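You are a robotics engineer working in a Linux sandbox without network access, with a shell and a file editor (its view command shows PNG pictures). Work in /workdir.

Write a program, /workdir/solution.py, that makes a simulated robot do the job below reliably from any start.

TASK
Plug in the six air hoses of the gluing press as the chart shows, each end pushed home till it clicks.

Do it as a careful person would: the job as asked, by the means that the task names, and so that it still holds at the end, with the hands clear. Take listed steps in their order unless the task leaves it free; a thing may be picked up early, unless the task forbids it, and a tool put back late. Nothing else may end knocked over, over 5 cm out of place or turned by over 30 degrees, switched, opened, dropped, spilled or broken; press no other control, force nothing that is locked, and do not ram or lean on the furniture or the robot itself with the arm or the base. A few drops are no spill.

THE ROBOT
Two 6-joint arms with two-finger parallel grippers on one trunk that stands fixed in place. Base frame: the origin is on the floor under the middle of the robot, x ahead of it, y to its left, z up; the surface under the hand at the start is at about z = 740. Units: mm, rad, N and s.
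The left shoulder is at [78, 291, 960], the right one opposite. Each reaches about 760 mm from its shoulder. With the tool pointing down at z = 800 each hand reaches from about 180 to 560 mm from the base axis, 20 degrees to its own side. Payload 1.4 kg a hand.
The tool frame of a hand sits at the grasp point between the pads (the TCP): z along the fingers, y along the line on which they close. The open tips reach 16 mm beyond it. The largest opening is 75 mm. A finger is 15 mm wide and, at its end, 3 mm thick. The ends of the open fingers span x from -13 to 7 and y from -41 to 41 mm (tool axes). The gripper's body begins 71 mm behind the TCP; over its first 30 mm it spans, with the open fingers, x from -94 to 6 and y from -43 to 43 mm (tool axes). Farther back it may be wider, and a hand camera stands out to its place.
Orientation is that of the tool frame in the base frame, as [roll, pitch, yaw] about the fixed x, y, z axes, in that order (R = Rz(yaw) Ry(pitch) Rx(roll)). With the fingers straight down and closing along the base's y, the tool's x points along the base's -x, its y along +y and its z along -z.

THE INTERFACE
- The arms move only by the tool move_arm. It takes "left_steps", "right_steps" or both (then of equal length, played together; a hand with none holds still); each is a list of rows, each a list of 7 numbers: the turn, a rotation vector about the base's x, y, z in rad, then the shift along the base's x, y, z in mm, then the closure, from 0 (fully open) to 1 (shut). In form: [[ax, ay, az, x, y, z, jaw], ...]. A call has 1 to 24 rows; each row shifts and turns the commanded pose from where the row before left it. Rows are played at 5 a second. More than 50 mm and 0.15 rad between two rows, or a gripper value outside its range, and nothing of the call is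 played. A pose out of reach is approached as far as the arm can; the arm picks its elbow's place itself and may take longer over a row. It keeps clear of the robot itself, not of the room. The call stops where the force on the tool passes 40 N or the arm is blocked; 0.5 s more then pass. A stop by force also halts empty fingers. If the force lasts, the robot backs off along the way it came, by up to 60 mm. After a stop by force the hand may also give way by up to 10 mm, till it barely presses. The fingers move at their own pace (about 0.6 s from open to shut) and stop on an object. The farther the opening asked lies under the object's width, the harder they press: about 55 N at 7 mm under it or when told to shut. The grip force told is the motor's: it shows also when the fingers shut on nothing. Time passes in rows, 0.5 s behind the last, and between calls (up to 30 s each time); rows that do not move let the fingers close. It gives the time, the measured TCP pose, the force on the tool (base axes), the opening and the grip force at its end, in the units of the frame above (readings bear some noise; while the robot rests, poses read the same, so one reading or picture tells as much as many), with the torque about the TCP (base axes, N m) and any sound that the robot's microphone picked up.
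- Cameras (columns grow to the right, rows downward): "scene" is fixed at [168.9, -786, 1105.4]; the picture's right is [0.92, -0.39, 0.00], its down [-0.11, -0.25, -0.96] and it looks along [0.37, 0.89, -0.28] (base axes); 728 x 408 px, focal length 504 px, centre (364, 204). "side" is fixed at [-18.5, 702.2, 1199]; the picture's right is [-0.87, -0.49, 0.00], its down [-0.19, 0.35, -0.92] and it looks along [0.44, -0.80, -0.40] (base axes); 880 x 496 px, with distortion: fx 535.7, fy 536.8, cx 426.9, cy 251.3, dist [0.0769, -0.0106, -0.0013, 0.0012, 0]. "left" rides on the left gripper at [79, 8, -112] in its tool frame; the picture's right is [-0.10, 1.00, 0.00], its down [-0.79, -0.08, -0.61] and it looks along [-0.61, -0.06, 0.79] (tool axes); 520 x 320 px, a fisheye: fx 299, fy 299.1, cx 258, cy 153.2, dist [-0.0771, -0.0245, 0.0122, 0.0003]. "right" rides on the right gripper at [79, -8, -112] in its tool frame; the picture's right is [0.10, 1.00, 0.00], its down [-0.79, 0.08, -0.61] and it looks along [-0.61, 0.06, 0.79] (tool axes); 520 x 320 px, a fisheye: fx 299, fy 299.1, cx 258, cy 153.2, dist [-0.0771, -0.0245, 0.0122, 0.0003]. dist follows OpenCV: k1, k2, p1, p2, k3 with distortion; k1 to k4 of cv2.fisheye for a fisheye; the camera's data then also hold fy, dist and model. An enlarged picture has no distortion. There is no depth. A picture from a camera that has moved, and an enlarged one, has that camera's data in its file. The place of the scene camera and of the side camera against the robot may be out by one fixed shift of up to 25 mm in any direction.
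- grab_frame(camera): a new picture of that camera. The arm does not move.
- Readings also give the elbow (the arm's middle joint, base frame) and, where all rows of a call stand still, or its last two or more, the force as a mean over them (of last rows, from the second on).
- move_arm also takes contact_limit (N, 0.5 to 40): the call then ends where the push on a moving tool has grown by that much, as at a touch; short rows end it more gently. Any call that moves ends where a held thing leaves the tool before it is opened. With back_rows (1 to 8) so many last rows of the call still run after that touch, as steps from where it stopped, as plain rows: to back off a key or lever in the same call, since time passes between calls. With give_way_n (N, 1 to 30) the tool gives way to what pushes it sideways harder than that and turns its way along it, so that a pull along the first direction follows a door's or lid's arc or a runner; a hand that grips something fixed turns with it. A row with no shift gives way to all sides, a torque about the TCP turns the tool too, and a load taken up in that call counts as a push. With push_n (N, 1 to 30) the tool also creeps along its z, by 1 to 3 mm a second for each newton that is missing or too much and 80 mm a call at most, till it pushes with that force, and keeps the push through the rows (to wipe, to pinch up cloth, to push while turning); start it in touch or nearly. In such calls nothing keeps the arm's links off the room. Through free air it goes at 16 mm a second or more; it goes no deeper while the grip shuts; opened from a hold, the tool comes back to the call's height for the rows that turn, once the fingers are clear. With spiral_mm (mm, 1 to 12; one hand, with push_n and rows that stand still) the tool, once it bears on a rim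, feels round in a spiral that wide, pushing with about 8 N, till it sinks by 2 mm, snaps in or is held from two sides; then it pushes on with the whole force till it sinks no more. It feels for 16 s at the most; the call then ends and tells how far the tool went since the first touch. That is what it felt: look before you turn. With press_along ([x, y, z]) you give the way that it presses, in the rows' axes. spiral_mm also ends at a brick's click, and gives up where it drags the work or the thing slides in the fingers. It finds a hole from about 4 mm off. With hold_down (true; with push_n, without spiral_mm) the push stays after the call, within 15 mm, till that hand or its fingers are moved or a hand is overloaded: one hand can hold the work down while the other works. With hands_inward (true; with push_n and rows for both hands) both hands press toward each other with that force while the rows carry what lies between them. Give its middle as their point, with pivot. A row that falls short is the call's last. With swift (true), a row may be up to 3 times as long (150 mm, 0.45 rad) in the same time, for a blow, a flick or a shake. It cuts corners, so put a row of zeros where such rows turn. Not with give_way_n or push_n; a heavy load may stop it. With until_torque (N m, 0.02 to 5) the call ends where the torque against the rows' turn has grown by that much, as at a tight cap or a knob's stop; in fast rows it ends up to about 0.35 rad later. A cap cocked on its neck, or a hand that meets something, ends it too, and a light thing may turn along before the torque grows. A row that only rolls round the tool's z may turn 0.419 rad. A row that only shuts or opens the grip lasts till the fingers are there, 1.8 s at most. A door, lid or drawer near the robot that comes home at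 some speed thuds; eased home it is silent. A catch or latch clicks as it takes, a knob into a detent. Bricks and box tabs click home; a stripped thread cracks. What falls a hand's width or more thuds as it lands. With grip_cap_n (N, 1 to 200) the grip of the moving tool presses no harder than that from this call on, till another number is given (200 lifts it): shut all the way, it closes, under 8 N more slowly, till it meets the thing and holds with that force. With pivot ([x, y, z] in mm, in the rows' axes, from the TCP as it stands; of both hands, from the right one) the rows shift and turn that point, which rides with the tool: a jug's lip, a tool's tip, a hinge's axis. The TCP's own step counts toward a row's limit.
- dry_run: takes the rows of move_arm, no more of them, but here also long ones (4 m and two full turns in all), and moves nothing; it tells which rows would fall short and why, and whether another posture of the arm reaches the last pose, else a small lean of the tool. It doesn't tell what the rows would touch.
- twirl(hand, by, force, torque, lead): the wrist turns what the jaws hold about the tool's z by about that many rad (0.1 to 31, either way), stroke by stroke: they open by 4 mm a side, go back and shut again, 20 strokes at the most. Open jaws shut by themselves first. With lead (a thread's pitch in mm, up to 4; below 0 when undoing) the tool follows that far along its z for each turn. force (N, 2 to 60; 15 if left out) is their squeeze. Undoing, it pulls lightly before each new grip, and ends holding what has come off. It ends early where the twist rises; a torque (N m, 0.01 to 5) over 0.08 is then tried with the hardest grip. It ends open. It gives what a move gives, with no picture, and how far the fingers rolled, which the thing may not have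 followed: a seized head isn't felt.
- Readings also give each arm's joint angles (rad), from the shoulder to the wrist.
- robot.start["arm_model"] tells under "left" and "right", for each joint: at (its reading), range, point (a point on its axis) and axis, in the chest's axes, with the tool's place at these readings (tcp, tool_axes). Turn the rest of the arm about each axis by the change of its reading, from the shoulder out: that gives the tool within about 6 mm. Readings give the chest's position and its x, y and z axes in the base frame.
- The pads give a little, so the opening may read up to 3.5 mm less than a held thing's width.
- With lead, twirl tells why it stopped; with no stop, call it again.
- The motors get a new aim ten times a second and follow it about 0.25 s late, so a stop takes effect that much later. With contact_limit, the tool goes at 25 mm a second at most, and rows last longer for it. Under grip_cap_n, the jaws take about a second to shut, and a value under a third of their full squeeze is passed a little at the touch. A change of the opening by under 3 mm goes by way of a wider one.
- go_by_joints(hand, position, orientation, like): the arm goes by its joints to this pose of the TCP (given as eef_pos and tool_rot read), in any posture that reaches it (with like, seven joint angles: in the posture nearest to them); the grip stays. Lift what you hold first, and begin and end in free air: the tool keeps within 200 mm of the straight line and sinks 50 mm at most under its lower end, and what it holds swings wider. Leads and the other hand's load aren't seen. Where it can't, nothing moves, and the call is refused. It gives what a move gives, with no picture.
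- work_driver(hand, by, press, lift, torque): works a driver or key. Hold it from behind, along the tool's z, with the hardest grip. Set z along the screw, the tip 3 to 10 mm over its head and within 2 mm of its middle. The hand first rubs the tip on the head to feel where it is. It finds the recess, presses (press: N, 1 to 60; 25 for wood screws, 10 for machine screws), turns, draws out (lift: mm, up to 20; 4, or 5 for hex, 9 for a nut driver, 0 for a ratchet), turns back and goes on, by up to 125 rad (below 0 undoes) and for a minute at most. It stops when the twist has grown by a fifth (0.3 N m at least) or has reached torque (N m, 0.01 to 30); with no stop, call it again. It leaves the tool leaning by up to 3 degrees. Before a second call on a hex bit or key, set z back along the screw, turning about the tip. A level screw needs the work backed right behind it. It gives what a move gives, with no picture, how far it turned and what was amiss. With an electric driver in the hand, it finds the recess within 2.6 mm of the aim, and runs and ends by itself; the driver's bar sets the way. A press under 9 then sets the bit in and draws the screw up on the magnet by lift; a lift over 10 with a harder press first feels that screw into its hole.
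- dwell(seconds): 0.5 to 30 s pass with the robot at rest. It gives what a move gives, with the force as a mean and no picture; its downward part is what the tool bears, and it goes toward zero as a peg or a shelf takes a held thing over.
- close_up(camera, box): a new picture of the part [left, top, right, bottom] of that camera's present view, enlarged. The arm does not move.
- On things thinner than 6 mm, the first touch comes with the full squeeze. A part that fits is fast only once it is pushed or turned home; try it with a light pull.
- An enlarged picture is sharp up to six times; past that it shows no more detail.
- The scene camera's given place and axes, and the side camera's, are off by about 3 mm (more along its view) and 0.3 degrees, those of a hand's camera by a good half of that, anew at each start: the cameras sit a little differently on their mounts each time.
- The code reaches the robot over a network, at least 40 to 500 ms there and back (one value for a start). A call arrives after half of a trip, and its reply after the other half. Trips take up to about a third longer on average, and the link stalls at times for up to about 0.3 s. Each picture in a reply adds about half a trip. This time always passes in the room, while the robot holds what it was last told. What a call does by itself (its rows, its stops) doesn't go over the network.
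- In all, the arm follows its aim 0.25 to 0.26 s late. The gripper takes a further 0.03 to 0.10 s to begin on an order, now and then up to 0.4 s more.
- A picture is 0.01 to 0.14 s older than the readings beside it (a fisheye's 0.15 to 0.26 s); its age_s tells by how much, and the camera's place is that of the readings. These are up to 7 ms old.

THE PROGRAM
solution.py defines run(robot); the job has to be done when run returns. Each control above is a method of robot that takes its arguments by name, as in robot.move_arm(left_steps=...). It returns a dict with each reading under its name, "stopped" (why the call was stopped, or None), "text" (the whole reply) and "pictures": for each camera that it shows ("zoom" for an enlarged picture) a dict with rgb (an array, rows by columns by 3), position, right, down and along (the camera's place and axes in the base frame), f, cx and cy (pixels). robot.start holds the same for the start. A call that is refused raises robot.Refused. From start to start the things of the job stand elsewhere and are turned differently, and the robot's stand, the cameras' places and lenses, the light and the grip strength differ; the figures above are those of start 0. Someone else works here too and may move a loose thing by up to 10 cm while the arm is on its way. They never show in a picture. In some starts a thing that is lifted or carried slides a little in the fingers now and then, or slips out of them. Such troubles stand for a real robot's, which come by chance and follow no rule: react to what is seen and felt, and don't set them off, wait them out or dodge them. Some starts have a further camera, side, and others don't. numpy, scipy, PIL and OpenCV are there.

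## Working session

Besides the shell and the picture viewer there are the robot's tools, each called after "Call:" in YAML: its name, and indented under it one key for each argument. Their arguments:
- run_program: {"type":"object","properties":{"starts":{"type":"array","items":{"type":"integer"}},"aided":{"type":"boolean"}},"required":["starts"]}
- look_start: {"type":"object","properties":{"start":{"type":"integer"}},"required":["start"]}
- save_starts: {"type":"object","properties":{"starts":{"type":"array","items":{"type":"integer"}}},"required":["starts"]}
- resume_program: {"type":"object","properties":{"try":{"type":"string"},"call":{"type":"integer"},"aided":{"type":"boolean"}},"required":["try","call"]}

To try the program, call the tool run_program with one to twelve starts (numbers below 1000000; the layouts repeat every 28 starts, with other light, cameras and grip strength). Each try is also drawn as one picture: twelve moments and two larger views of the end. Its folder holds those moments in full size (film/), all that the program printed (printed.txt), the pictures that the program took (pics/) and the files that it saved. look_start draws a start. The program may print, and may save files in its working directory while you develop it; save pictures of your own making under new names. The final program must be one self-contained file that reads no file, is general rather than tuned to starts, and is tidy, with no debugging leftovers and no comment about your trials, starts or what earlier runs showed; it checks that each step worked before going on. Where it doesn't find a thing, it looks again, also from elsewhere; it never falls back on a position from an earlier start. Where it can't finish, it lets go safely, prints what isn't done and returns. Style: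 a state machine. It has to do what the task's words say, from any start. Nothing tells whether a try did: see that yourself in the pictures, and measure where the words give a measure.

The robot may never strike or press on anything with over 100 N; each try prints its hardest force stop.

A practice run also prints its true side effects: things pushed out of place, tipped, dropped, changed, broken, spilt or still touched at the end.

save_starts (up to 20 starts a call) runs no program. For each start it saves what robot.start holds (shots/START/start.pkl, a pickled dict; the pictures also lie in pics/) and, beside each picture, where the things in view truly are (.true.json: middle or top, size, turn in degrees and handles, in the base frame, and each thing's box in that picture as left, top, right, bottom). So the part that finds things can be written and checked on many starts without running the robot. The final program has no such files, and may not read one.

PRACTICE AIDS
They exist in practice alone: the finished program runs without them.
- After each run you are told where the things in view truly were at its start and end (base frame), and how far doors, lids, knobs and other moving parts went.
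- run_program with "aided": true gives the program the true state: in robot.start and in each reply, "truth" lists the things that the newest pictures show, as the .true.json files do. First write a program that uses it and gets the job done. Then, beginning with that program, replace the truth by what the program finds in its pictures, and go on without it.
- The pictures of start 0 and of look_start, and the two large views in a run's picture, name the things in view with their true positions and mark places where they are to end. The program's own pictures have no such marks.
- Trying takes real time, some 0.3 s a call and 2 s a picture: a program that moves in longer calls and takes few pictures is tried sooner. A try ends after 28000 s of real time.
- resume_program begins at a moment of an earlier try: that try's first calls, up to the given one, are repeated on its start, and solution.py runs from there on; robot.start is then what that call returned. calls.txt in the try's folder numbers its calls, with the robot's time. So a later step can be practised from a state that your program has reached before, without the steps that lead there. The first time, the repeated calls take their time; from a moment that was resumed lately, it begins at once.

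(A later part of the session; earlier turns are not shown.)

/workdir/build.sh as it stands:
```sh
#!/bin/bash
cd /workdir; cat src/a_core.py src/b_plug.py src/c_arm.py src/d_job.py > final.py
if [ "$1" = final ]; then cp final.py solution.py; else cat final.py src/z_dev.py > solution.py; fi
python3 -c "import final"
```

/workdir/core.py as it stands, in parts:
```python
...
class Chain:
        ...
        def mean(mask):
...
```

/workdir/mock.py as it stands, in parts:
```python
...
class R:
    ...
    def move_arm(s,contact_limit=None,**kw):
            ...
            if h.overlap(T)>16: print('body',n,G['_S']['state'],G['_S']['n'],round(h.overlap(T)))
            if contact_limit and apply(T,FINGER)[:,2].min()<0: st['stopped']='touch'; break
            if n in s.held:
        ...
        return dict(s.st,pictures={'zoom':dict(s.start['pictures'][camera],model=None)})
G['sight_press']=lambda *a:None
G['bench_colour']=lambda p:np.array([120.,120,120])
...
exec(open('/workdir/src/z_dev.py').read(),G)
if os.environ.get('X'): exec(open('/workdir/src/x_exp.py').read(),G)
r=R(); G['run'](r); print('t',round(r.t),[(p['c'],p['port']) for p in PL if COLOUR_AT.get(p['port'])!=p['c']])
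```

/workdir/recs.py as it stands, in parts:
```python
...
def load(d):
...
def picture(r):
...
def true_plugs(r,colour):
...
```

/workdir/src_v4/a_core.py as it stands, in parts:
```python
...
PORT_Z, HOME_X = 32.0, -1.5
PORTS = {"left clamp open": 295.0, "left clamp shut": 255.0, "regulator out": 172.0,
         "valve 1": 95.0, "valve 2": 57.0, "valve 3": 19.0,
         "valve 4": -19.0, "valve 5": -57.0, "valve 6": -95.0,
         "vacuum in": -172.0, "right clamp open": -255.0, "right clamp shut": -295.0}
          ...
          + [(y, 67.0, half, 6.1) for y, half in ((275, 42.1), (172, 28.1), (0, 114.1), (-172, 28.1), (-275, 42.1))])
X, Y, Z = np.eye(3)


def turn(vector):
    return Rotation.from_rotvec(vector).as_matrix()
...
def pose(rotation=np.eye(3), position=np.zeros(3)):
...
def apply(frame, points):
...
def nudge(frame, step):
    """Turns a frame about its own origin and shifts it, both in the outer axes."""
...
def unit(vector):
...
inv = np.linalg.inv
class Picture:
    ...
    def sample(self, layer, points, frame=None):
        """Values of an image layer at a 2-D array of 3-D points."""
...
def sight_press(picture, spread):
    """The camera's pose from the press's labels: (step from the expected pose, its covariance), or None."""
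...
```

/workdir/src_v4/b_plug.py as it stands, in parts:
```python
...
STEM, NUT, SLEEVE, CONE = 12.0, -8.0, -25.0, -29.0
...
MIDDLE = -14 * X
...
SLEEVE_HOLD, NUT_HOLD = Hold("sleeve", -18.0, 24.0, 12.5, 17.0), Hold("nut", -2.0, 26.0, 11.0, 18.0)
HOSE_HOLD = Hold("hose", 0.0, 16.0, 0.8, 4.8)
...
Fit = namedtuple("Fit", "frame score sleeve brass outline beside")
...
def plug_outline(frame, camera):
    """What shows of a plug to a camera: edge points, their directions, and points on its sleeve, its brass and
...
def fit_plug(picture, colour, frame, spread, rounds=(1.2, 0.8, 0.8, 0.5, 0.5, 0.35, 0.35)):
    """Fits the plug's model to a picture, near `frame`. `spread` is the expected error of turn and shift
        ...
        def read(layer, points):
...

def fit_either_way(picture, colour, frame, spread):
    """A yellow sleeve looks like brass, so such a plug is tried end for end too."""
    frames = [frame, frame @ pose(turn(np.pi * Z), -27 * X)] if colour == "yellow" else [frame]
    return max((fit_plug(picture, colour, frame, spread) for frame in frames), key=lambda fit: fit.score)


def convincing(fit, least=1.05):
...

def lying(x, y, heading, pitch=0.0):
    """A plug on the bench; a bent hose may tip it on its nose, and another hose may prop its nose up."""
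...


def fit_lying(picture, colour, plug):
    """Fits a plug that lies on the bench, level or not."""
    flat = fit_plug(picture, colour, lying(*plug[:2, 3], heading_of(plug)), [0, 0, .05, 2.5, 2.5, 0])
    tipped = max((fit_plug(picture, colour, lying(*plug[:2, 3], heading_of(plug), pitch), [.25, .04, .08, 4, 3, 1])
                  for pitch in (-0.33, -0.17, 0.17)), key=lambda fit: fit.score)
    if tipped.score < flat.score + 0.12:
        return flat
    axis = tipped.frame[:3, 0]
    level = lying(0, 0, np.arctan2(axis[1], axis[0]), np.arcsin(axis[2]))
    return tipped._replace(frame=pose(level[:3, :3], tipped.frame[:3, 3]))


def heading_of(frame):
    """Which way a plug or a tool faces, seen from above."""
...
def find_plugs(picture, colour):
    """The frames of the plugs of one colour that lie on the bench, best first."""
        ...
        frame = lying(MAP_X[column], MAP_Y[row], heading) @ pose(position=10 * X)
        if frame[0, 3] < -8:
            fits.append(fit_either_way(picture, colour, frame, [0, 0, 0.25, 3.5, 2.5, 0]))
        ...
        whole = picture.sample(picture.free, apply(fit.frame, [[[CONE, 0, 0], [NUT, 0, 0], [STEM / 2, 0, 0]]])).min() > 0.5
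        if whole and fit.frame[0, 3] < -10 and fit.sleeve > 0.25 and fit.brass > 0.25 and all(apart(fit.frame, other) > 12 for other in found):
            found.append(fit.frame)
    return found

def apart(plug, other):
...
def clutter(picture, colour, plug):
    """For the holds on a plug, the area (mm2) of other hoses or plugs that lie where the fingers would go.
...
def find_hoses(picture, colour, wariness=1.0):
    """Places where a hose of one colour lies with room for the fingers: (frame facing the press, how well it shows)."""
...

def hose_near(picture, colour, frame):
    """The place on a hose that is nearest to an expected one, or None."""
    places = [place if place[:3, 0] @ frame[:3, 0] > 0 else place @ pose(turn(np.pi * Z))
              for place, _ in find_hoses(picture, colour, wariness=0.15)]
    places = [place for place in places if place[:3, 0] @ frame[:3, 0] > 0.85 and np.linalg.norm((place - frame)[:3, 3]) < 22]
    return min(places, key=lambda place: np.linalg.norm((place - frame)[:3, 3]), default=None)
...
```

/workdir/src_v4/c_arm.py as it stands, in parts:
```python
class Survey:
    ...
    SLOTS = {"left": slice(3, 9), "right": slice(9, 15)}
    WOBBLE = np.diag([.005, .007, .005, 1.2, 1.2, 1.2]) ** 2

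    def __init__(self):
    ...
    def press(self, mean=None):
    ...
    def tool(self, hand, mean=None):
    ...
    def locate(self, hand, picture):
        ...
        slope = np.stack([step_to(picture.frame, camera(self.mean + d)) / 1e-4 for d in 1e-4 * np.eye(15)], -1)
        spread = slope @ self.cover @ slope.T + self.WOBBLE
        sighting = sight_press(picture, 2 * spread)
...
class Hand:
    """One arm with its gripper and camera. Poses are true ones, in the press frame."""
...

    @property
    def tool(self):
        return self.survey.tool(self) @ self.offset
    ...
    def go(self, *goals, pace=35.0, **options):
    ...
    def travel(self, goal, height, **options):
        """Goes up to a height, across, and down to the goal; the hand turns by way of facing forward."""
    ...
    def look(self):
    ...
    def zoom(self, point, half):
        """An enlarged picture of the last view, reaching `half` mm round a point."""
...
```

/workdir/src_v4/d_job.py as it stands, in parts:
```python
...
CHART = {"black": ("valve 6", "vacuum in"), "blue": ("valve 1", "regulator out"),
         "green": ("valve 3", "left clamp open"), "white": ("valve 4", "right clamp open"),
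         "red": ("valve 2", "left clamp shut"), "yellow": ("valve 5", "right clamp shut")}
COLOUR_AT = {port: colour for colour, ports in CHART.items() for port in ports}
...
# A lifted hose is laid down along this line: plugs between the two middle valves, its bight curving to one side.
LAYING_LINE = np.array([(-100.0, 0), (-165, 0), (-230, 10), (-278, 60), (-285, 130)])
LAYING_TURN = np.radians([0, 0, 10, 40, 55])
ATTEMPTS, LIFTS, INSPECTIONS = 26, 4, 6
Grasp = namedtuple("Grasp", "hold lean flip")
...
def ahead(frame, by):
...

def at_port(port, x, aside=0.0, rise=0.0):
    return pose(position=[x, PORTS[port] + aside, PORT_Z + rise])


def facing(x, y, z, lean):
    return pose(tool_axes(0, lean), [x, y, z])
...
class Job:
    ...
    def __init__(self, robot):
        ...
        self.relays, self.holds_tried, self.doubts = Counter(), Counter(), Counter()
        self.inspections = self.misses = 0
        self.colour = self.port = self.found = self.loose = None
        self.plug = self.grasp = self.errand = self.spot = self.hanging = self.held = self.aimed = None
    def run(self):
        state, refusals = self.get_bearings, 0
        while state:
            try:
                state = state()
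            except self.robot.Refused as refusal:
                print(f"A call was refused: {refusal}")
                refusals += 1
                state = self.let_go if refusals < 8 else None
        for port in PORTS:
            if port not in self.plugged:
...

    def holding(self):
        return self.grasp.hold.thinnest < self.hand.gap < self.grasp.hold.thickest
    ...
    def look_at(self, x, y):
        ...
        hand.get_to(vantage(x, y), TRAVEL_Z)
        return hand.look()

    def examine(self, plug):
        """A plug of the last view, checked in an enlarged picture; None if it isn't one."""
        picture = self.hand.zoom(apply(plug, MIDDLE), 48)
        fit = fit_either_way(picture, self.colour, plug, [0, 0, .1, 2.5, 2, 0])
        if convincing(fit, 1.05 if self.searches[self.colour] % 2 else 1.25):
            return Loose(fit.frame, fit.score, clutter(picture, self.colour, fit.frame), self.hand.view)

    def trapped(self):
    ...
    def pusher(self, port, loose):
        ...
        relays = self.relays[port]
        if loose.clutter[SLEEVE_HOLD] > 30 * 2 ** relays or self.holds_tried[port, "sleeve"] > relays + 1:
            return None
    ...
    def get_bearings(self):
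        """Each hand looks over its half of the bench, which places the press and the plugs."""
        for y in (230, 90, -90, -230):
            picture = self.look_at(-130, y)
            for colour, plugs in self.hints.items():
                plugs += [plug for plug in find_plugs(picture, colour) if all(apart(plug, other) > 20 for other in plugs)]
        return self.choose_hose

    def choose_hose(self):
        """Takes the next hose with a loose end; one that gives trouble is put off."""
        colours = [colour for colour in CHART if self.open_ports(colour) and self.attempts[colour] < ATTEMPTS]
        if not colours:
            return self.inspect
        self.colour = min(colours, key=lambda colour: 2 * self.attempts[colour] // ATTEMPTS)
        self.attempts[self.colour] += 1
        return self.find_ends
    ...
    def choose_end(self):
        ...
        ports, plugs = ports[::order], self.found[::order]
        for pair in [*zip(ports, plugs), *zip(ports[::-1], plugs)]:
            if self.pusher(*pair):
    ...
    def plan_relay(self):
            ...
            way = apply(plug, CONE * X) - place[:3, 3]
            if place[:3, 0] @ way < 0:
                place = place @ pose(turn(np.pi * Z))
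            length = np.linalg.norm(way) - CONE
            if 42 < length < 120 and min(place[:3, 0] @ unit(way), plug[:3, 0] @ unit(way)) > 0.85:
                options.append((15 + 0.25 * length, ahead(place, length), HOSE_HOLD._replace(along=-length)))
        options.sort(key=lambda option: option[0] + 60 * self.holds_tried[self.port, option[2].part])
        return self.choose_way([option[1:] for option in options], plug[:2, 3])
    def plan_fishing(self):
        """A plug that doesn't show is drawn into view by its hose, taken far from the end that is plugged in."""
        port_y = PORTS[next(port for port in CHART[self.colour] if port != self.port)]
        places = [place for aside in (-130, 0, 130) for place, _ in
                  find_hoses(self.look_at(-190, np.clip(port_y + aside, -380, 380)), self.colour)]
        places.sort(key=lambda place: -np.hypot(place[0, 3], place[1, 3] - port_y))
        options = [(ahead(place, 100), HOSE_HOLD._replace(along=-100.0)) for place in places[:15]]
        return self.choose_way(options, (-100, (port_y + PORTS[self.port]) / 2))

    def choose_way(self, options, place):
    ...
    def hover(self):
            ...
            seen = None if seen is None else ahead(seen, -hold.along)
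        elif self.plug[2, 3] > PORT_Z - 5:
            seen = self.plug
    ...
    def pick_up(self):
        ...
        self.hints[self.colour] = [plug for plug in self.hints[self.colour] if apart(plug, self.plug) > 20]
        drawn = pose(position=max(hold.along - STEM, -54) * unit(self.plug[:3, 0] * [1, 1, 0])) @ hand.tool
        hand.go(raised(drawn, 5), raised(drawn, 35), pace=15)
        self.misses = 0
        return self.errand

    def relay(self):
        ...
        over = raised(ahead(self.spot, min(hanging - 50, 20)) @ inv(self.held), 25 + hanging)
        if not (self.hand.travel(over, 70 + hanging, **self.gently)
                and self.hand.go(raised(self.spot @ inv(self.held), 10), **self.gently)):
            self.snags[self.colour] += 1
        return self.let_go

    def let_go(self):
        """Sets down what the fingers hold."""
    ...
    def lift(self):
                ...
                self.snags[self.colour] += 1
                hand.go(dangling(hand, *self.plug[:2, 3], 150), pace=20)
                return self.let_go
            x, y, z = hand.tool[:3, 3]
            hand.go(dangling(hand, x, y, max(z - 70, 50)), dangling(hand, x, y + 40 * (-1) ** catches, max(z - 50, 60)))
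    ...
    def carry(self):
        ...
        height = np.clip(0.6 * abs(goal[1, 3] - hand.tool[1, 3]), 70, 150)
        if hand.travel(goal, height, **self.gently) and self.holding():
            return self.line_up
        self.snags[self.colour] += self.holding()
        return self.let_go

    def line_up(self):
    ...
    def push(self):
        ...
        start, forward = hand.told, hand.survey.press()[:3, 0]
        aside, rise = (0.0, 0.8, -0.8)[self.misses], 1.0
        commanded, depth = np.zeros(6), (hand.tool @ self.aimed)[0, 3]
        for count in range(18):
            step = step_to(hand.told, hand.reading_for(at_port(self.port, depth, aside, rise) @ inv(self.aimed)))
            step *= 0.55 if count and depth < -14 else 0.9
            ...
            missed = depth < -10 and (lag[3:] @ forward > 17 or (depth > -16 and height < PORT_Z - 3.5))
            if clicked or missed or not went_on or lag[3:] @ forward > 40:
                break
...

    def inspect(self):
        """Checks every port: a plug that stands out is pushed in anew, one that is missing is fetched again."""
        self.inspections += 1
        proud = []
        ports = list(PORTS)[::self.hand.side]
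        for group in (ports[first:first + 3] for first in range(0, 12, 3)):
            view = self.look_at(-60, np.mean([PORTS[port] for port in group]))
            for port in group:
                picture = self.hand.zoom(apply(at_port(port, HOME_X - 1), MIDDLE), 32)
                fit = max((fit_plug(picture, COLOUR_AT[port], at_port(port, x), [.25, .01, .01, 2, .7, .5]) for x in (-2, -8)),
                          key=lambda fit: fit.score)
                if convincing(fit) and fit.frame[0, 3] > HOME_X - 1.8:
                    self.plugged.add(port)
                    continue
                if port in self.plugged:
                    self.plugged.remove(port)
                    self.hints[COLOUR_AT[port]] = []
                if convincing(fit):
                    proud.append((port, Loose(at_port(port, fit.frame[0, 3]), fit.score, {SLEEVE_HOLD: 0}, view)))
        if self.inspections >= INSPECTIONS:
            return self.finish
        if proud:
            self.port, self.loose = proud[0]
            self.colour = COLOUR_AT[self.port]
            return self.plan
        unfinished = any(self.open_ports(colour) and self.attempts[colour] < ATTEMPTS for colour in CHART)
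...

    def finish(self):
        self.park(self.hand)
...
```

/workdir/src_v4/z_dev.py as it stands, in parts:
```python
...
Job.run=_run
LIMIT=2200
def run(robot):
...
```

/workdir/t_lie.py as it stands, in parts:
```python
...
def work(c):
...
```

```bash
cd /workdir; cat > t_yel.py <<'E'
from recs import *
def bright(p,frame):
    s,n=(p.sample(p.rgb[...,1],apply(frame,np.stack(np.broadcast_arrays(np.arange(a,b),np.arange(-3,4)[:,None],5.5),-1))).mean() for a,b in((-22,-11),(-6,-1)))
    return np.log((s+5)/(n+5))
out=[]
for d in sys.argv[1:]:
    P,F=load(d); by={}
    for f in F:
        if f['colour']=='yellow' and f['state']=='find_ends' and P.get(f['n'],{}).get('zoom'): by.setdefault(f['n'],[]).append(Fit(*f['fit']))
    for n,fs in by.items():
        if len(fs)!=2 or max(f.score for f in fs)<1.25: continue
        p=picture(P[n]); fs.sort(key=lambda f:-f.score); T=true_plugs(P[n],'yellow')
        ok=[any(apart(f.frame,t)<7 and t[:3,0]@f.frame[:3,0]>.8 for t in T) for f in fs]
        out.append((d[-3:],n,fs[0].score-fs[1].score,bright(p,fs[0].frame),bright(p,fs[1].frame),ok if T else None,fs[0].score))
a=np.array([o[2:5] for o in out]); print(len(a),np.percentile(a,[0,5,25,50,75,95,100],axis=0).round(2).T.tolist())
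for o in out:
    if o[2]<.12 or o[3]-o[4]<.1: print(*o[:2],'%.2f %.2f %.2f'%o[2:5],o[5],'%.2f'%o[6])
E
python3 t_yel.py runs/016_* runs/017_*
```

```text
197 [[0.03, 0.14, 0.23, 0.26, 0.31, 0.37, 0.41], [-0.25, 0.17, 0.28, 0.34, 0.4, 0.53, 0.84], [-0.43, -0.23, -0.15, -0.12, -0.09, -0.03, 0.3]]
104 743 0.03 0.53 -0.43 [False, True] 1.41
t89 448 0.09 0.38 -0.23 [False, False] 1.70
t96 667 0.03 0.10 0.02 [False, False] 1.44
t96 747 0.11 0.55 -0.08 [True, False] 1.61
115 471 0.09 -0.25 0.30 None 1.44
118 519 0.18 0.02 -0.08 None 1.63
121 449 0.30 -0.02 -0.07 None 1.69
121 581 0.11 0.33 -0.25 None 1.60
124 552 0.05 0.26 0.22 None 1.25
125 513 0.26 0.08 0.02 None 1.62
125 541 0.12 0.13 -0.03 None 1.53
```

```bash
cd /workdir; python3 - <<'E'
import re
def sub(path,old,new):
    s=open(path).read(); assert s.count(old)==1,(s.count(old),old); open(path,'w').write(s.replace(old,new))
B,C,D='src/b_plug.py','src/c_arm.py','src/d_job.py'
sub(B,"if frame[0, 3] < -8:","if frame[0, 3] < -2:")
sub(B,"""        if whole and fit.frame[0, 3] < -10 and fit.sleeve > 0.25 and fit.brass > 0.25 and all(apart(fit.frame, other) > 12 for other in found):
""","""        new = all(apart(fit.frame, other) > 12 for other in found)
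        if whole and new and fit.frame[0, 3] < -4 and min(fit.sleeve, fit.brass) > 0.25:
""")
sub(B,'''def fit_either_way(picture, colour, frame, spread):
    """A yellow sleeve looks like brass, so such a plug is tried end for end too."""
    frames = [frame, frame @ pose(turn(np.pi * Z), -27 * X)] if colour == "yellow" else [frame]
    return max((fit_plug(picture, colour, frame, spread) for frame in frames), key=lambda fit: fit.score)
''','''def best_fit(picture, colour, frames, spread):
    return max((fit_plug(picture, colour, frame, spread) for frame in frames), key=lambda fit: fit.score)


def fit_either_way(picture, colour, frame, spread):
    """A yellow sleeve looks like brass, so such a plug is tried end for end too."""
    turned = [frame @ pose(turn(np.pi * Z), -27 * X)] if colour == "yellow" else []
    return best_fit(picture, colour, [frame] + turned, spread)
''')
sub(B,'''    flat = fit_plug(picture, colour, lying(*plug[:2, 3], heading_of(plug)), [0, 0, .05, 2.5, 2.5, 0])
    tipped = max((fit_plug(picture, colour, lying(*plug[:2, 3], heading_of(plug), pitch), [.25, .04, .08, 4, 3, 1])
                  for pitch in (-0.33, -0.17, 0.17)), key=lambda fit: fit.score)
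''','''    level, *pitched = (lying(*plug[:2, 3], heading_of(plug), pitch) for pitch in (0, -0.33, -0.17, 0.17))
    flat = fit_plug(picture, colour, level, [0, 0, .05, 2.5, 2.5, 0])
    tipped = best_fit(picture, colour, pitched, [.25, .04, .08, 4, 3, 1])
''')
sub(B,'''    level = lying(0, 0, np.arctan2(axis[1], axis[0]), np.arcsin(axis[2]))
    return tipped._replace(frame=pose(level[:3, :3], tipped.frame[:3, 3]))
''','''    unrolled = lying(0, 0, np.arctan2(axis[1], axis[0]), np.arcsin(axis[2]))
    return tipped._replace(frame=pose(unrolled[:3, :3], tipped.frame[:3, 3]))


def fit_plugged(picture, colour, port):
    """Fits a plug that sits in a port; the labels in the picture tell how far the port's face is."""
    sighting = sight_press(picture, 9 * WOBBLE)
    if sighting:
        picture.frame = nudge(picture.frame, sighting[0])
    return best_fit(picture, colour, [at_port(port, x) for x in (-2, -8)], [.25, .01, .01, 2, .7, .5])
''')
sub(B,'''def lying(x, y, heading, pitch=0.0):''','''def at_port(port, x, aside=0.0, rise=0.0):
    return pose(position=[x, PORTS[port] + aside, PORT_Z + rise])


def lying(x, y, heading, pitch=0.0):''')
sub(D,'''def at_port(port, x, aside=0.0, rise=0.0):
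    return pose(position=[x, PORTS[port] + aside, PORT_Z + rise])


''','')
sub(B,'''def hose_near(picture, colour, frame):
    """The place on a hose that is nearest to an expected one, or None."""
    places = [place if place[:3, 0] @ frame[:3, 0] > 0 else place @ pose(turn(np.pi * Z))
              for place, _ in find_hoses(picture, colour, wariness=0.15)]
''','''def pointing(place, way):
    """A place on a hose, facing along the hose in the sense that is nearer to a direction."""
    return place if place[:3, 0] @ way > 0 else place @ pose(turn(np.pi * Z))


def hose_near(picture, colour, frame):
    """The place on a hose that is nearest to an expected one, or None."""
    places = [pointing(place, frame[:3, 0]) for place, _ in find_hoses(picture, colour, wariness=0.15)]
''')
sub(C,'''    WOBBLE = np.diag([.005, .007, .005, 1.2, 1.2, 1.2]) ** 2
''','')
sub(C,"self.WOBBLE","WOBBLE")
sub('src/a_core.py',"X, Y, Z = np.eye(3)\n","X, Y, Z = np.eye(3)\n# How far a hand camera's turn and place stray from one pose to the next, as a covariance.\nWOBBLE = np.diag([.005, .007, .005, 1.2, 1.2, 1.2]) ** 2\n")

sub(D,"[(-100.0, 0), (-165, 0), (-230, 10), (-278, 60), (-285, 130)]","[(-110.0, -10), (-170, -5), (-232, 10), (-278, 60), (-285, 130)]")
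sub(D,"ATTEMPTS, LIFTS, INSPECTIONS = 26, 4, 6","ATTEMPTS, LIFTS = 36, 4")
sub(D,"        self.inspections = self.misses = 0\n","        self.misses = 0\n")
sub(D,'''    def holding(self):''','''    def snag(self):
        self.snags[self.colour] += 1
        return self.let_go

    def holding(self):''')
sub(D,'''            return Loose(fit.frame, fit.score, clutter(picture, self.colour, fit.frame), self.hand.view)
''','''            areas = {hold: area + 100 * self.shielded(ahead(fit.frame, hold.along))
                     for hold, area in clutter(picture, self.colour, fit.frame).items()}
            return Loose(fit.frame, fit.score, areas, self.hand.view)

    def shielded(self, place):
        """Whether a place on the bench lies under the end of a hose that is plugged in."""
        return place[0, 3] > -70 and any(abs(place[1, 3] - PORTS[port]) < 22 for port in self.plugged)

    def tethered(self, place):
        """Whether the hose runs straight from a place on it to an end that is plugged in."""
        ways = [(at_port(port, CONE) - place)[:3, 3] * [1, 1, 0] for port in CHART[self.colour] if port in self.plugged]
        return any(abs(place[:3, 0] @ unit(way)) > 0.95 for way in ways)
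''')
sub(D,"> 30 * 2 ** relays or","> 30 + 25 * relays or")
sub(D,"for pair in [*zip(ports, plugs), *zip(ports[::-1], plugs)]:","for pair in product(ports, plugs):")
sub(D,'''            if place[:3, 0] @ way < 0:
                place = place @ pose(turn(np.pi * Z))
            length = np.linalg.norm(way) - CONE
            if 42 < length < 120 and min(place[:3, 0] @ unit(way), plug[:3, 0] @ unit(way)) > 0.85:
                options.append((15 + 0.25 * length, ahead(place, length), HOSE_HOLD._replace(along=-length)))
''','''            place, length = pointing(place, way), np.linalg.norm(way) - CONE
            bend = max(0.85 - min(place[:3, 0] @ unit(way), plug[:3, 0] @ unit(way)), 0)
            if 42 < length < 200:
                cost = 15 + 0.25 * length + 200 * bend + 60 * self.tethered(place) + 100 * self.shielded(place)
                options.append((cost, *by_hose(place, min(length, 120))))
''')
sub(D,'''        """A plug that doesn't show is drawn into view by its hose, taken far from the end that is plugged in."""
        port_y = PORTS[next(port for port in CHART[self.colour] if port != self.port)]
        places = [place for aside in (-130, 0, 130) for place, _ in
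                  find_hoses(self.look_at(-190, np.clip(port_y + aside, -380, 380)), self.colour)]
        places.sort(key=lambda place: -np.hypot(place[0, 3], place[1, 3] - port_y))
        options = [(ahead(place, 100), HOSE_HOLD._replace(along=-100.0)) for place in places[:15]]
        return self.choose_way(options, (-100, (port_y + PORTS[self.port]) / 2))
''','''        """A plug that doesn't show is drawn into view by its hose, which is taken by turns where it runs up to the
        press and where it is farthest from its other end."""
        other = at_port(next(port for port in CHART[self.colour] if port != self.port), CONE)[:3, 3]
        places = [place for aside in (-130, 0, 130) for place, _ in
                  find_hoses(self.look_at(-160, np.clip(other[1] + aside, -380, 380)), self.colour)]
        if self.searches[self.colour] % 4:
            places.sort(key=lambda place: 200 * self.tethered(place) + 100 * self.shielded(place) - place[0, 3])
        else:
            places = [pointing(place, place[:3, 3] - other) for place in places]
            places.sort(key=lambda place: -np.linalg.norm(place[:3, 3] - other))
        return self.choose_way([by_hose(place, 100) for place in places[:40]], (-100, (other[1] + PORTS[self.port]) / 2))
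''')
sub(D,'''def facing(x, y, z, lean):''','''def by_hose(place, length):
    """The plug's frame and the hold, for a grip on a hose some way behind its plug."""
    return ahead(place, length), HOSE_HOLD._replace(along=-length)


def in_port(plug):
    return plug[2, 3] > PORT_Z - 5


def facing(x, y, z, lean):''')
sub(D,"elif self.plug[2, 3] > PORT_Z - 5:","elif in_port(self.plug):")
sub(D,'''        drawn = pose(position=max(hold.along - STEM, -54) * unit(self.plug[:3, 0] * [1, 1, 0])) @ hand.tool
        hand.go(raised(drawn, 5), raised(drawn, 35), pace=15)
        self.misses = 0
        return self.errand
''','''        self.misses, self.aimed = 0, inv(hand.tool) @ self.plug
        if in_port(self.plug):
            return self.push
        drawn = pose(position=max(hold.along - STEM, -54) * unit(self.plug[:3, 0] * [1, 1, 0])) @ hand.tool
        hand.go(raised(drawn, 5), raised(drawn, 35), pace=15, **self.gently)
        return self.snag() if hand.stopped else self.errand
''')
sub(D,'''        if not (self.hand.travel(over, 70 + hanging, **self.gently)
                and self.hand.go(raised(self.spot @ inv(self.held), 10), **self.gently)):
            self.snags[self.colour] += 1
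        return self.let_go
''','''        arrived = (self.hand.travel(over, 70 + hanging, **self.gently)
                   and self.hand.go(raised(self.spot @ inv(self.held), 10), **self.gently))
        return self.let_go if arrived else self.snag()
''')
sub(D,'''                self.snags[self.colour] += 1
                hand.go(dangling(hand, *self.plug[:2, 3], 150), pace=20)
                return self.let_go
''','''                hand.go(dangling(hand, *self.plug[:2, 3], 150), pace=20)
                return self.snag()
''')
sub(D,'''        if hand.travel(goal, height, **self.gently) and self.holding():
            return self.line_up
        self.snags[self.colour] += self.holding()
        return self.let_go
''','''        arrived = hand.travel(goal, height, **self.gently)
        if not self.holding():
            return self.let_go
        return self.line_up if arrived else self.snag()
''')
sub(D,'''        hand.look()
        expected = hand.tool @ self.held
        fit = fit_plug(hand.zoom(apply(expected, MIDDLE), 22), self.colour, expected, [.25, .04, .02, 1.5, 1.5, 2.5])
''','''        hand.look()
        if np.linalg.norm(hand.force) > 7 + 3 * self.snags[self.colour]:
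            return self.snag()
        expected = hand.tool @ self.held
        fit = best_fit(hand.zoom(apply(expected, MIDDLE), 22), self.colour,
                       [expected @ pose(position=y * Y) for y in (-2.5, 0, 2.5)], [.25, .04, .02, 1.5, 1.2, 2.5])
''')
sub(D,"or lag[3:] @ forward > 40:","or np.linalg.norm(lag[3:]) > 44:")
sub(D,'''        aside, rise = (0.0, 0.8, -0.8)[self.misses], 1.0
        commanded, depth = np.zeros(6), (hand.tool @ self.aimed)[0, 3]
''','''        commanded, depth = np.zeros(6), (hand.tool @ self.aimed)[0, 3]
        aside, rise = (0.0, 0.8, -0.8)[self.misses], 1.0 * (depth < -14)
''')
s=open(D).read(); a=s.index("    def inspect(self):"); b=s.index("    def finish(self):")
s=s[:a]+'''    def inspect(self):
        """Checks every port: a plug that stands out is pushed in anew, one that is missing is fetched again."""
        proud = []
        ports = list(PORTS)[::self.hand.side]
        for group in (ports[first:first + 3] for first in range(0, 12, 3)):
            view = self.look_at(-60, np.mean([PORTS[port] for port in group]))
            for port in group:
                colour = COLOUR_AT[port]
                fit = fit_plugged(self.hand.zoom(apply(at_port(port, HOME_X - 1), MIDDLE), 32), colour, port)
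                if convincing(fit) and fit.frame[0, 3] > HOME_X - 2.7:
                    self.plugged.add(port)
                    continue
                if port in self.plugged:
                    self.plugged.remove(port)
                    self.hints[colour] = []
                if convincing(fit) and self.attempts[colour] < ATTEMPTS:
                    proud.append((port, Loose(at_port(port, fit.frame[0, 3]), fit.score, {SLEEVE_HOLD: 0}, view)))
        if proud:
            self.port, self.loose = proud[0]
            self.colour = COLOUR_AT[self.port]
            self.attempts[self.colour] += 3
            return self.plan
        return self.choose_hose if self.unfinished() else self.finish

'''+s[b:]
open(D,'w').write(s)
sub(D,'''        colours = [colour for colour in CHART if self.open_ports(colour) and self.attempts[colour] < ATTEMPTS]
        if not colours:
            return self.inspect
        self.colour = min(colours, key=lambda colour: 2 * self.attempts[colour] // ATTEMPTS)
''','''        if not self.unfinished():
            return self.inspect
        self.colour = min(self.unfinished(), key=lambda colour: 3 * self.attempts[colour] // ATTEMPTS)
''')
sub(D,'''    @property
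    def side(self):''','''    def unfinished(self):
        return [colour for colour in CHART if self.open_ports(colour) and self.attempts[colour] < ATTEMPTS]

    @property
    def side(self):''')
E
./build.sh; for s in 1 2 3; do python3 mock.py $s 0.4 | tail -3; done; python3 mock.py 4 0 | tail -3
```

```text
unreachable left find_ends 589 h-0 [0.7 1.  0.8 1.5 1.5 0.7]
t 2200 [('blue', None), ('green', None)]
t 2200 [('yellow', None), ('blue', None), ('blue', None), ('green', None), ('green', None), ('red', None)]
t 2204 [('yellow', None), ('blue', None), ('blue', None), ('green', None), ('red', None), ('white', None)]
t 1970 []
```

```bash
cd /workdir; python3 seq.py tmp/mock | cut -c1-150 | head -50
```

```text
== tmp/mock
None #0 t0 n0: get_bearings
black #2 t45 n42: plan grip let_go
black #3 t62 n57: plan grip let_go
black #4 t78 n72: plan_relay grip(nut) relay let_go
black #5 t100 n92: plan grip let_go
black #6 t116 n107: plan_relay grip(hose) let_go
black #7 t134 n124: plan_relay grip(nut) relay let_go
black #8 t154 n144: plan grip
black #9 t167 n157: plan_relay grip(hose) let_go
black #10 t190 n175: plan_relay grip(nut)
black #11 t205 n191: plan_relay grip(hose) let_go
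black #12 t222 n208: plan_relay grip(nut)
blue #1 t237 n224: plan grip let_go
blue #2 t253 n240: plan grip let_go
blue #3 t270 n256: plan grip let_go
blue #4 t287 n272: plan grip let_go
blue #5 t304 n288: plan_relay grip(nut) relay let_go
blue #6 t326 n309: plan grip let_go
blue #7 t342 n325: plan_relay grip(hose) let_go
blue #8 t359 n343: plan_relay grip(nut) relay let_go
blue #9 t380 n364: plan grip let_go
blue #10 t396 n380: plan_relay grip(hose) let_go
blue #11 t414 n398: plan_relay grip(nut) relay let_go
blue #12 t435 n419: plan grip let_go
green #1 t451 n435: plan grip let_go
green #2 t468 n451: plan grip let_go
green #3 t485 n467: plan grip let_go
green #4 t502 n483: plan grip let_go
green #5 t519 n499: plan_relay grip(nut) relay let_go
green #6 t542 n520: plan grip let_go
green #7 t558 n536: plan_relay grip(hose) let_go
green #8 t576 n554: plan_relay grip(nut) relay let_go
green #9 t597 n575: plan grip let_go
green #10 t613 n591: plan_relay grip(hose) let_go
green #11 t631 n609: plan_relay grip(nut) relay let_go
green #12 t651 n630: plan grip let_go
white #1 t668 n646: plan grip let_go
white #2 t688 n663: plan grip let_go
white #3 t705 n679: plan grip let_go
white #4 t722 n695: plan grip let_go
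white #5 t738 n711: plan_relay grip(nut) relay let_go
white #7 t791 n760: plan_relay grip(nut) relay let_go
white #8 t813 n780: plan grip let_go
white #9 t830 n795: plan_relay grip(hose) let_go
white #10 t847 n812: plan_relay grip(nut) relay let_go
red #1 t895 n858: plan_lift grip(hose) lift lay_down
red #2 t932 n884: plan grip let_go
red #3 t954 n901: plan grip let_go
red #5 t1005 n946: plan_relay grip(nut) relay let_go
```

```bash
cd /workdir; sed -i "s/if contact_limit and apply(T,FINGER)/if contact_limit and r[5]<0 and apply(T,FINGER)/" mock.py; for s in 1 2; do python3 mock.py $s 0.4 | tail -3; done; python3 mock.py 4 0 | tail -3;  python3 seq.py tmp/mock | cut -c1-150 | head -50
```

```text
unreachable left find_ends 455 h-0 [0.6 1.3 0.4 1.5 1.5 0.6]
t 700 []
t 827 []
t 543 []
== tmp/mock
None #0 t0 n0: get_bearings
red #1 t260 n234: plan_lift grip(hose) lift lay_down
red #3 t333 n288: plan_relay grip relay let_go
yellow #1 t384 n335: plan_lift grip(hose) lift lay_down
yellow #3 t464 n398: plan_relay grip relay let_go
yellow #4 t526 n447: inspect finish 
 END open [] {'black': 2, 'blue': 2, 'green': 2, 'white': 2, 'red': 4, 'yellow': 4}
```

```bash
cd /workdir; cat > t_rival.py <<'E'
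from recs import *
from multiprocessing import Pool
def job(d):
    P,F=load(d); T=[]
    for f in F:
        r=P.get(f['n']); fit=Fit(*f['fit'])
        if not(r and r['zoom'] and f['state'] in('find_ends',) and convincing(fit,1.0)): continue
        p=picture(r); pts=apply(fit.frame,plug_outline(fit.frame,p.frame[:3,3])[2])[None]
        v={c:p.sample(p.layers[c],pts).mean() for c in CHART}; c=f['colour']
        rv=max((k for k in v if k!=c and k not in('black','white')),key=v.get)
        T.append((d[-3:],f['n'],c,round(fit.score,2),round(v[c],2),rv,round(v[rv],2)))
    return T
T=sum(Pool(2).map(job,sys.argv[1:]),[]); print(len(T))
for t in T:
    if t[6]>t[4]-.25: print(*t)
E
python3 t_rival.py runs/016_* runs/017_*
```

```text
984
104 56 black 1.14 0.21 yellow 0.0
t84 118 blue 1.18 0.33 green 0.64
t93 50 black 1.09 0.43 red 0.52
115 860 white 1.05 0.36 yellow 0.26
115 878 white 1.1 0.42 yellow 0.35
120 52 black 1.08 0.09 blue 0.0
125 514 yellow 1.09 0.36 green 0.21
```

```bash
cd /workdir; sed -i "s/f\['state'\] in('find_ends',)/f['state'] in('find_ends','hover','inspect')/; s/ if k!=c and k not in('black','white'))/ if k!=c)/; s/T.append((d\[-3:\],f\['n'\],c/T.append((d[-3:]+' '+f['state'],f['n'],c/; s/t\[6\]>t\[4\]-.25/t[6]>t[4]-.12/" t_rival.py; python3 t_rival.py runs/016_* runs/017_* | awk '{k=$1" "$3} k!=p{print} {p=k}' | head -50
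```

```text
3124
102 hover 24 black 1.13 0.24 yellow 0.5
102 hover 54 black 1.11 0.22 yellow 0.5
102 hover 165 green 1.12 0.35 yellow 0.41
102 find_ends 496 yellow 1.0 0.32 black 0.25
104 find_ends 56 black 1.14 0.21 white 0.34
104 hover 60 black 1.11 0.26 yellow 0.54
104 hover 275 green 1.14 0.36 yellow 0.42
104 hover 294 green 1.14 0.33 yellow 0.48
106 hover 23 black 1.2 0.35 yellow 0.32
106 hover 56 black 1.07 0.21 yellow 0.48
106 hover 110 blue 1.2 0.33 yellow 0.47
106 find_ends 437 yellow 1.12 0.33 black 0.25
107 hover 24 black 1.34 0.4 yellow 0.41
107 hover 55 black 1.11 0.42 yellow 0.41
107 hover 229 green 1.15 0.33 yellow 0.48
107 hover 264 white 1.36 0.22 yellow 0.26
107 hover 295 white 1.43 0.24 yellow 0.14
110 hover 25 black 1.15 0.29 yellow 0.53
110 hover 59 black 1.13 0.38 yellow 0.43
110 hover 253 green 1.12 0.37 yellow 0.49
110 hover 310 green 1.21 0.39 yellow 0.4
110 hover 346 white 1.44 0.29 yellow 0.26
t84 hover 23 black 1.09 0.43 yellow 0.45
t84 hover 53 black 1.14 0.23 yellow 0.54
t84 find_ends 118 blue 1.18 0.33 green 0.64
t84 hover 201 green 1.13 0.34 yellow 0.4
t84 hover 270 green 1.22 0.34 yellow 0.48
t84 hover 289 green 1.23 0.35 yellow 0.49
t84 hover 307 green 1.21 0.35 yellow 0.47
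t84 hover 373 white 1.48 0.33 yellow 0.22
t84 find_ends 575 yellow 1.08 0.35 black 0.28
t86 hover 25 black 1.1 0.28 yellow 0.48
t86 hover 58 black 1.13 0.25 yellow 0.53
t86 hover 223 green 1.13 0.34 yellow 0.4
t86 hover 261 green 1.11 0.37 yellow 0.38
t86 find_ends 672 yellow 1.06 0.34 black 0.3
t89 hover 23 black 1.11 0.28 yellow 0.52
t89 hover 55 black 1.15 0.27 yellow 0.54
t89 hover 144 blue 1.23 0.33 yellow 0.39
t89 hover 302 white 1.48 0.22 yellow 0.11
t91 hover 24 black 1.11 0.24 yellow 0.52
t91 hover 58 black 1.31 0.43 yellow 0.38
t91 hover 155 green 1.12 0.39 yellow 0.38
t93 find_ends 50 black 1.09 0.43 red 0.52
t93 hover 54 black 1.09 0.22 yellow 0.53
t93 find_ends 716 yellow 1.07 0.43 black 0.45
t96 hover 23 black 1.17 0.28 yellow 0.54
t96 hover 57 black 1.15 0.33 yellow 0.47
t96 hover 90 blue 1.22 0.32 yellow 0.42
```

```bash
cd /workdir; python3 - <<'E'
def sub(path,old,new):
    s=open(path).read(); assert s.count(old)==1,(s.count(old),old); open(path,'w').write(s.replace(old,new))
A,B,C,D='src/a_core.py','src/b_plug.py','src/c_arm.py','src/d_job.py'
s=open(A).read()
open(A,'w').write('''"""Plugs the six air hoses into the gluing press.

The hand cameras find their own pose from the labels on the press, and the plugs by fitting a model to enlarged
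pictures. A state machine (`Job`) takes one hose end after the other: it frees the hose or the plug if need be, grips
the sleeve, measures how the plug sits in the fingers, and steers it into its port till the click is heard. At the end
every port is inspected, and what is amiss is done again. Lengths are in mm, angles in rad, forces in N.
"""
'''+s)
sub(B,'''def at_port(port''','''def discoloured(picture, colour, plug):
    """Whether a plug's sleeve shows more of another plain colour than of the one expected."""
    points = apply(plug, plug_outline(plug, picture.frame[:3, 3])[2])[None]
    own, *others = (picture.sample(picture.layers[name], points).mean() for name in (colour, "blue", "green", "red"))
    return max(others) > own


def at_port(port''')
sub(D,'''        if convincing(fit, 1.05 if self.searches[self.colour] % 2 else 1.25):
''','''        least = 1.05 if self.searches[self.colour] % 2 else 1.25
        if convincing(fit, least) and not discoloured(picture, self.colour, fit.frame):
''')
sub(D,'''        """Each hand looks over its half of the bench, which places the press and the plugs."""
        for y in (230, 90, -90, -230):
            picture = self.look_at(-130, y)
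            for colour, plugs in self.hints.items():
                plugs += [plug for plug in find_plugs(picture, colour) if all(apart(plug, other) > 20 for other in plugs)]
        return self.choose_hose
''','''        """Each hand looks over its half of the bench, which places the press and the plugs. Where the press
        doesn't show, it looks from other places."""
        for hand in self.hands:
            sightings = 0
            for x, y in product((-130, -60, -190), (230, 90)[::hand.side]):
                picture = self.look_at(x, y * hand.side)
                sightings += picture.sighted
                for colour, plugs in self.hints.items() if picture.sighted else ():
                    plugs += [plug for plug in find_plugs(picture, colour) if all(apart(plug, other) > 20 for other in plugs)]
                if sightings == 2:
                    break
            if not sightings:
                print(f"The {hand.name} hand's camera doesn't find the press.")
                return self.finish
        return self.choose_hose
''')
sub(D,'''        state, refusals = self.get_bearings, 0
        while state:
            try:
                state = state()
            except self.robot.Refused as refusal:
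                print(f"A call was refused: {refusal}")
                refusals += 1
                state = self.let_go if refusals < 8 else None
        for port''','''        state, faults = self.get_bearings, 0
        while state and faults < 15:
            try:
                state = state()
            except (self.robot.Refused, ValueError, cv2.error) as fault:
                print(f"The step {state.__name__} failed: {fault}")
                faults += 1
                state = state if state == self.get_bearings else self.let_go if faults < 10 else self.finish
        for port''')
sub(D,'''    def finish(self):
        self.park(self.hand)
''','''    def finish(self):
        """Leaves the hands empty and clear of the work."""
        self.let_go()
        self.park(self.hand)
''')
E
cat > src/x_proud.py <<'E'

# experiment: leave some plugs unlatched, and call one latched plug proud
_X=dict(short={'valve 1','right clamp open'},fake={'vacuum in'})
_hp=Hand.play
def _xplay(h,steps,**o):
    r=_hp(h,steps,**o); j=_S['job']
    if _S['state']=='push' and j.port in _X['short'] and len(steps)==2 and (h.tool@j.aimed)[0,3]>-5.0 and 'snap' not in h.heard:
        _X['short'].discard(j.port); h.heard='click'; note('  EXPERIMENT left short')
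    return r
Hand.play=_xplay
_fp=fit_plugged
def fit_plugged(p,c,port):
    f=_fp(p,c,port); note('  plugged',port,'%.1f'%f.frame[0,3])
    if port in _X['fake']:
        _X['fake'].discard(port); note('  EXPERIMENT fake proud'); return f._replace(frame=at_port(port,-4.5))
    return f
E
sed -i "s/^G\['sight_press'\]=lambda \*a:None/G['sight_press']=lambda *a:(np.zeros(6),np.eye(6)*1e-3)/" mock.py
./build.sh; python3 mock.py 4 0 | tail -3; python3 mock.py 5 0.5 | tail -3; grep -c "sighted False" runs/017_*/log.txt | tr '\n' ' '; for d in runs/01[67]_*; do sed -n 1,/CHOOSE_HOSE/p $d/log.txt | grep -c "sighted True"; done | tr '\n' ' '
```

```text
t 560 []
body left lift 624 17
body left lift 624 16
t 783 []
runs/017_start113/log.txt:2 runs/017_start114/log.txt:4 runs/017_start115/log.txt:21 runs/017_start116/log.txt:5 runs/017_start118/log.txt:7 runs/017_start120/log.txt:1 runs/017_start121/log.txt:4 runs/017_start122/log.txt:3 runs/017_start123/log.txt:4 runs/017_start124/log.txt:17 runs/017_start125/log.txt:4 runs/017_start132/log.txt:5 4 4 4 4 4 4 4 4 4 4 4 4 4 4 4 4 4 4 4 4 4 4 4 4 
```

```bash
cd /workdir; python3 - <<'E'
def sub(path,old,new):
    s=open(path).read(); assert s.count(old)==1,(s.count(old),old); open(path,'w').write(s.replace(old,new))
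A,B,C,D='src/a_core.py','src/b_plug.py','src/c_arm.py','src/d_job.py'
sub(D,"            view = self.look_at(-60, np.mean","            self.look_at(-60, np.mean")
sub(D,"proud.append((port, Loose(at_port(port, fit.frame[0, 3]), fit.score, {SLEEVE_HOLD: 0}, view)))","proud.append((port, at_port(port, fit.frame[0, 3])))")
sub(D,'''            self.port, self.loose = proud[0]
            self.colour = COLOUR_AT[self.port]
            self.attempts[self.colour] += 3
            return self.plan
''','''            self.port, self.plug = proud[0]
            self.colour, self.grasp, self.errand = COLOUR_AT[self.port], PUSHING, self.push
            self.attempts[self.colour] += 3
            self.use(self.hands[PORTS[self.port] < 0])
            return self.hover
''')
sub(D,'''        if in_port(self.plug):
            return self.push
''','''        if in_port(self.plug):
            return self.errand
''')
E
sed -i 's#if \[ "$1" = final \]; then cp final.py solution.py; else cat final.py src/z_dev.py > solution.py; fi#if [ "$1" = final ]; then cp final.py solution.py; else cat final.py src/z_dev.py $1 > solution.py; fi#' build.sh; sed -i "s#open('/workdir/src/x_exp.py')#open('/workdir/'+os.environ['X'])#" mock.py; sed -i 's/^LIMIT=2200/LIMIT=2600/' src/z_dev.py
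./build.sh src/x_proud.py; X=src/x_proud.py python3 mock.py 4 0 | tail -3;  python3 seq.py tmp/mock | cut -c1-150 | head -50; tail -5 solution.py
```

```text
t 652 []
== tmp/mock
None #0 t0 n0: get_bearings
blue #1 t76 n73: plan grip carry line_up push
blue #2 t108 n101: plan_relay grip(hose) relay let_go
red #1 t286 n266: plan_lift grip(hose) lift lay_down
red #3 t365 n329: plan_relay grip relay let_go
yellow #1 t422 n388: plan_lift grip(hose) lift lay_down
yellow #3 t502 n452: plan_relay grip relay let_go
yellow #4 t570 n513: inspect grip push*
blue #4 t635 n577: inspect finish 
 END open [] {'black': 5, 'blue': 4, 'green': 2, 'white': 2, 'red': 4, 'yellow': 4}
def fit_plugged(p,c,port):
    f=_fp(p,c,port); note('  plugged',port,'%.1f'%f.frame[0,3])
    if port in _X['fake']:
        _X['fake'].discard(port); note('  EXPERIMENT fake proud'); return f._replace(frame=at_port(port,-4.5))
    return f
```

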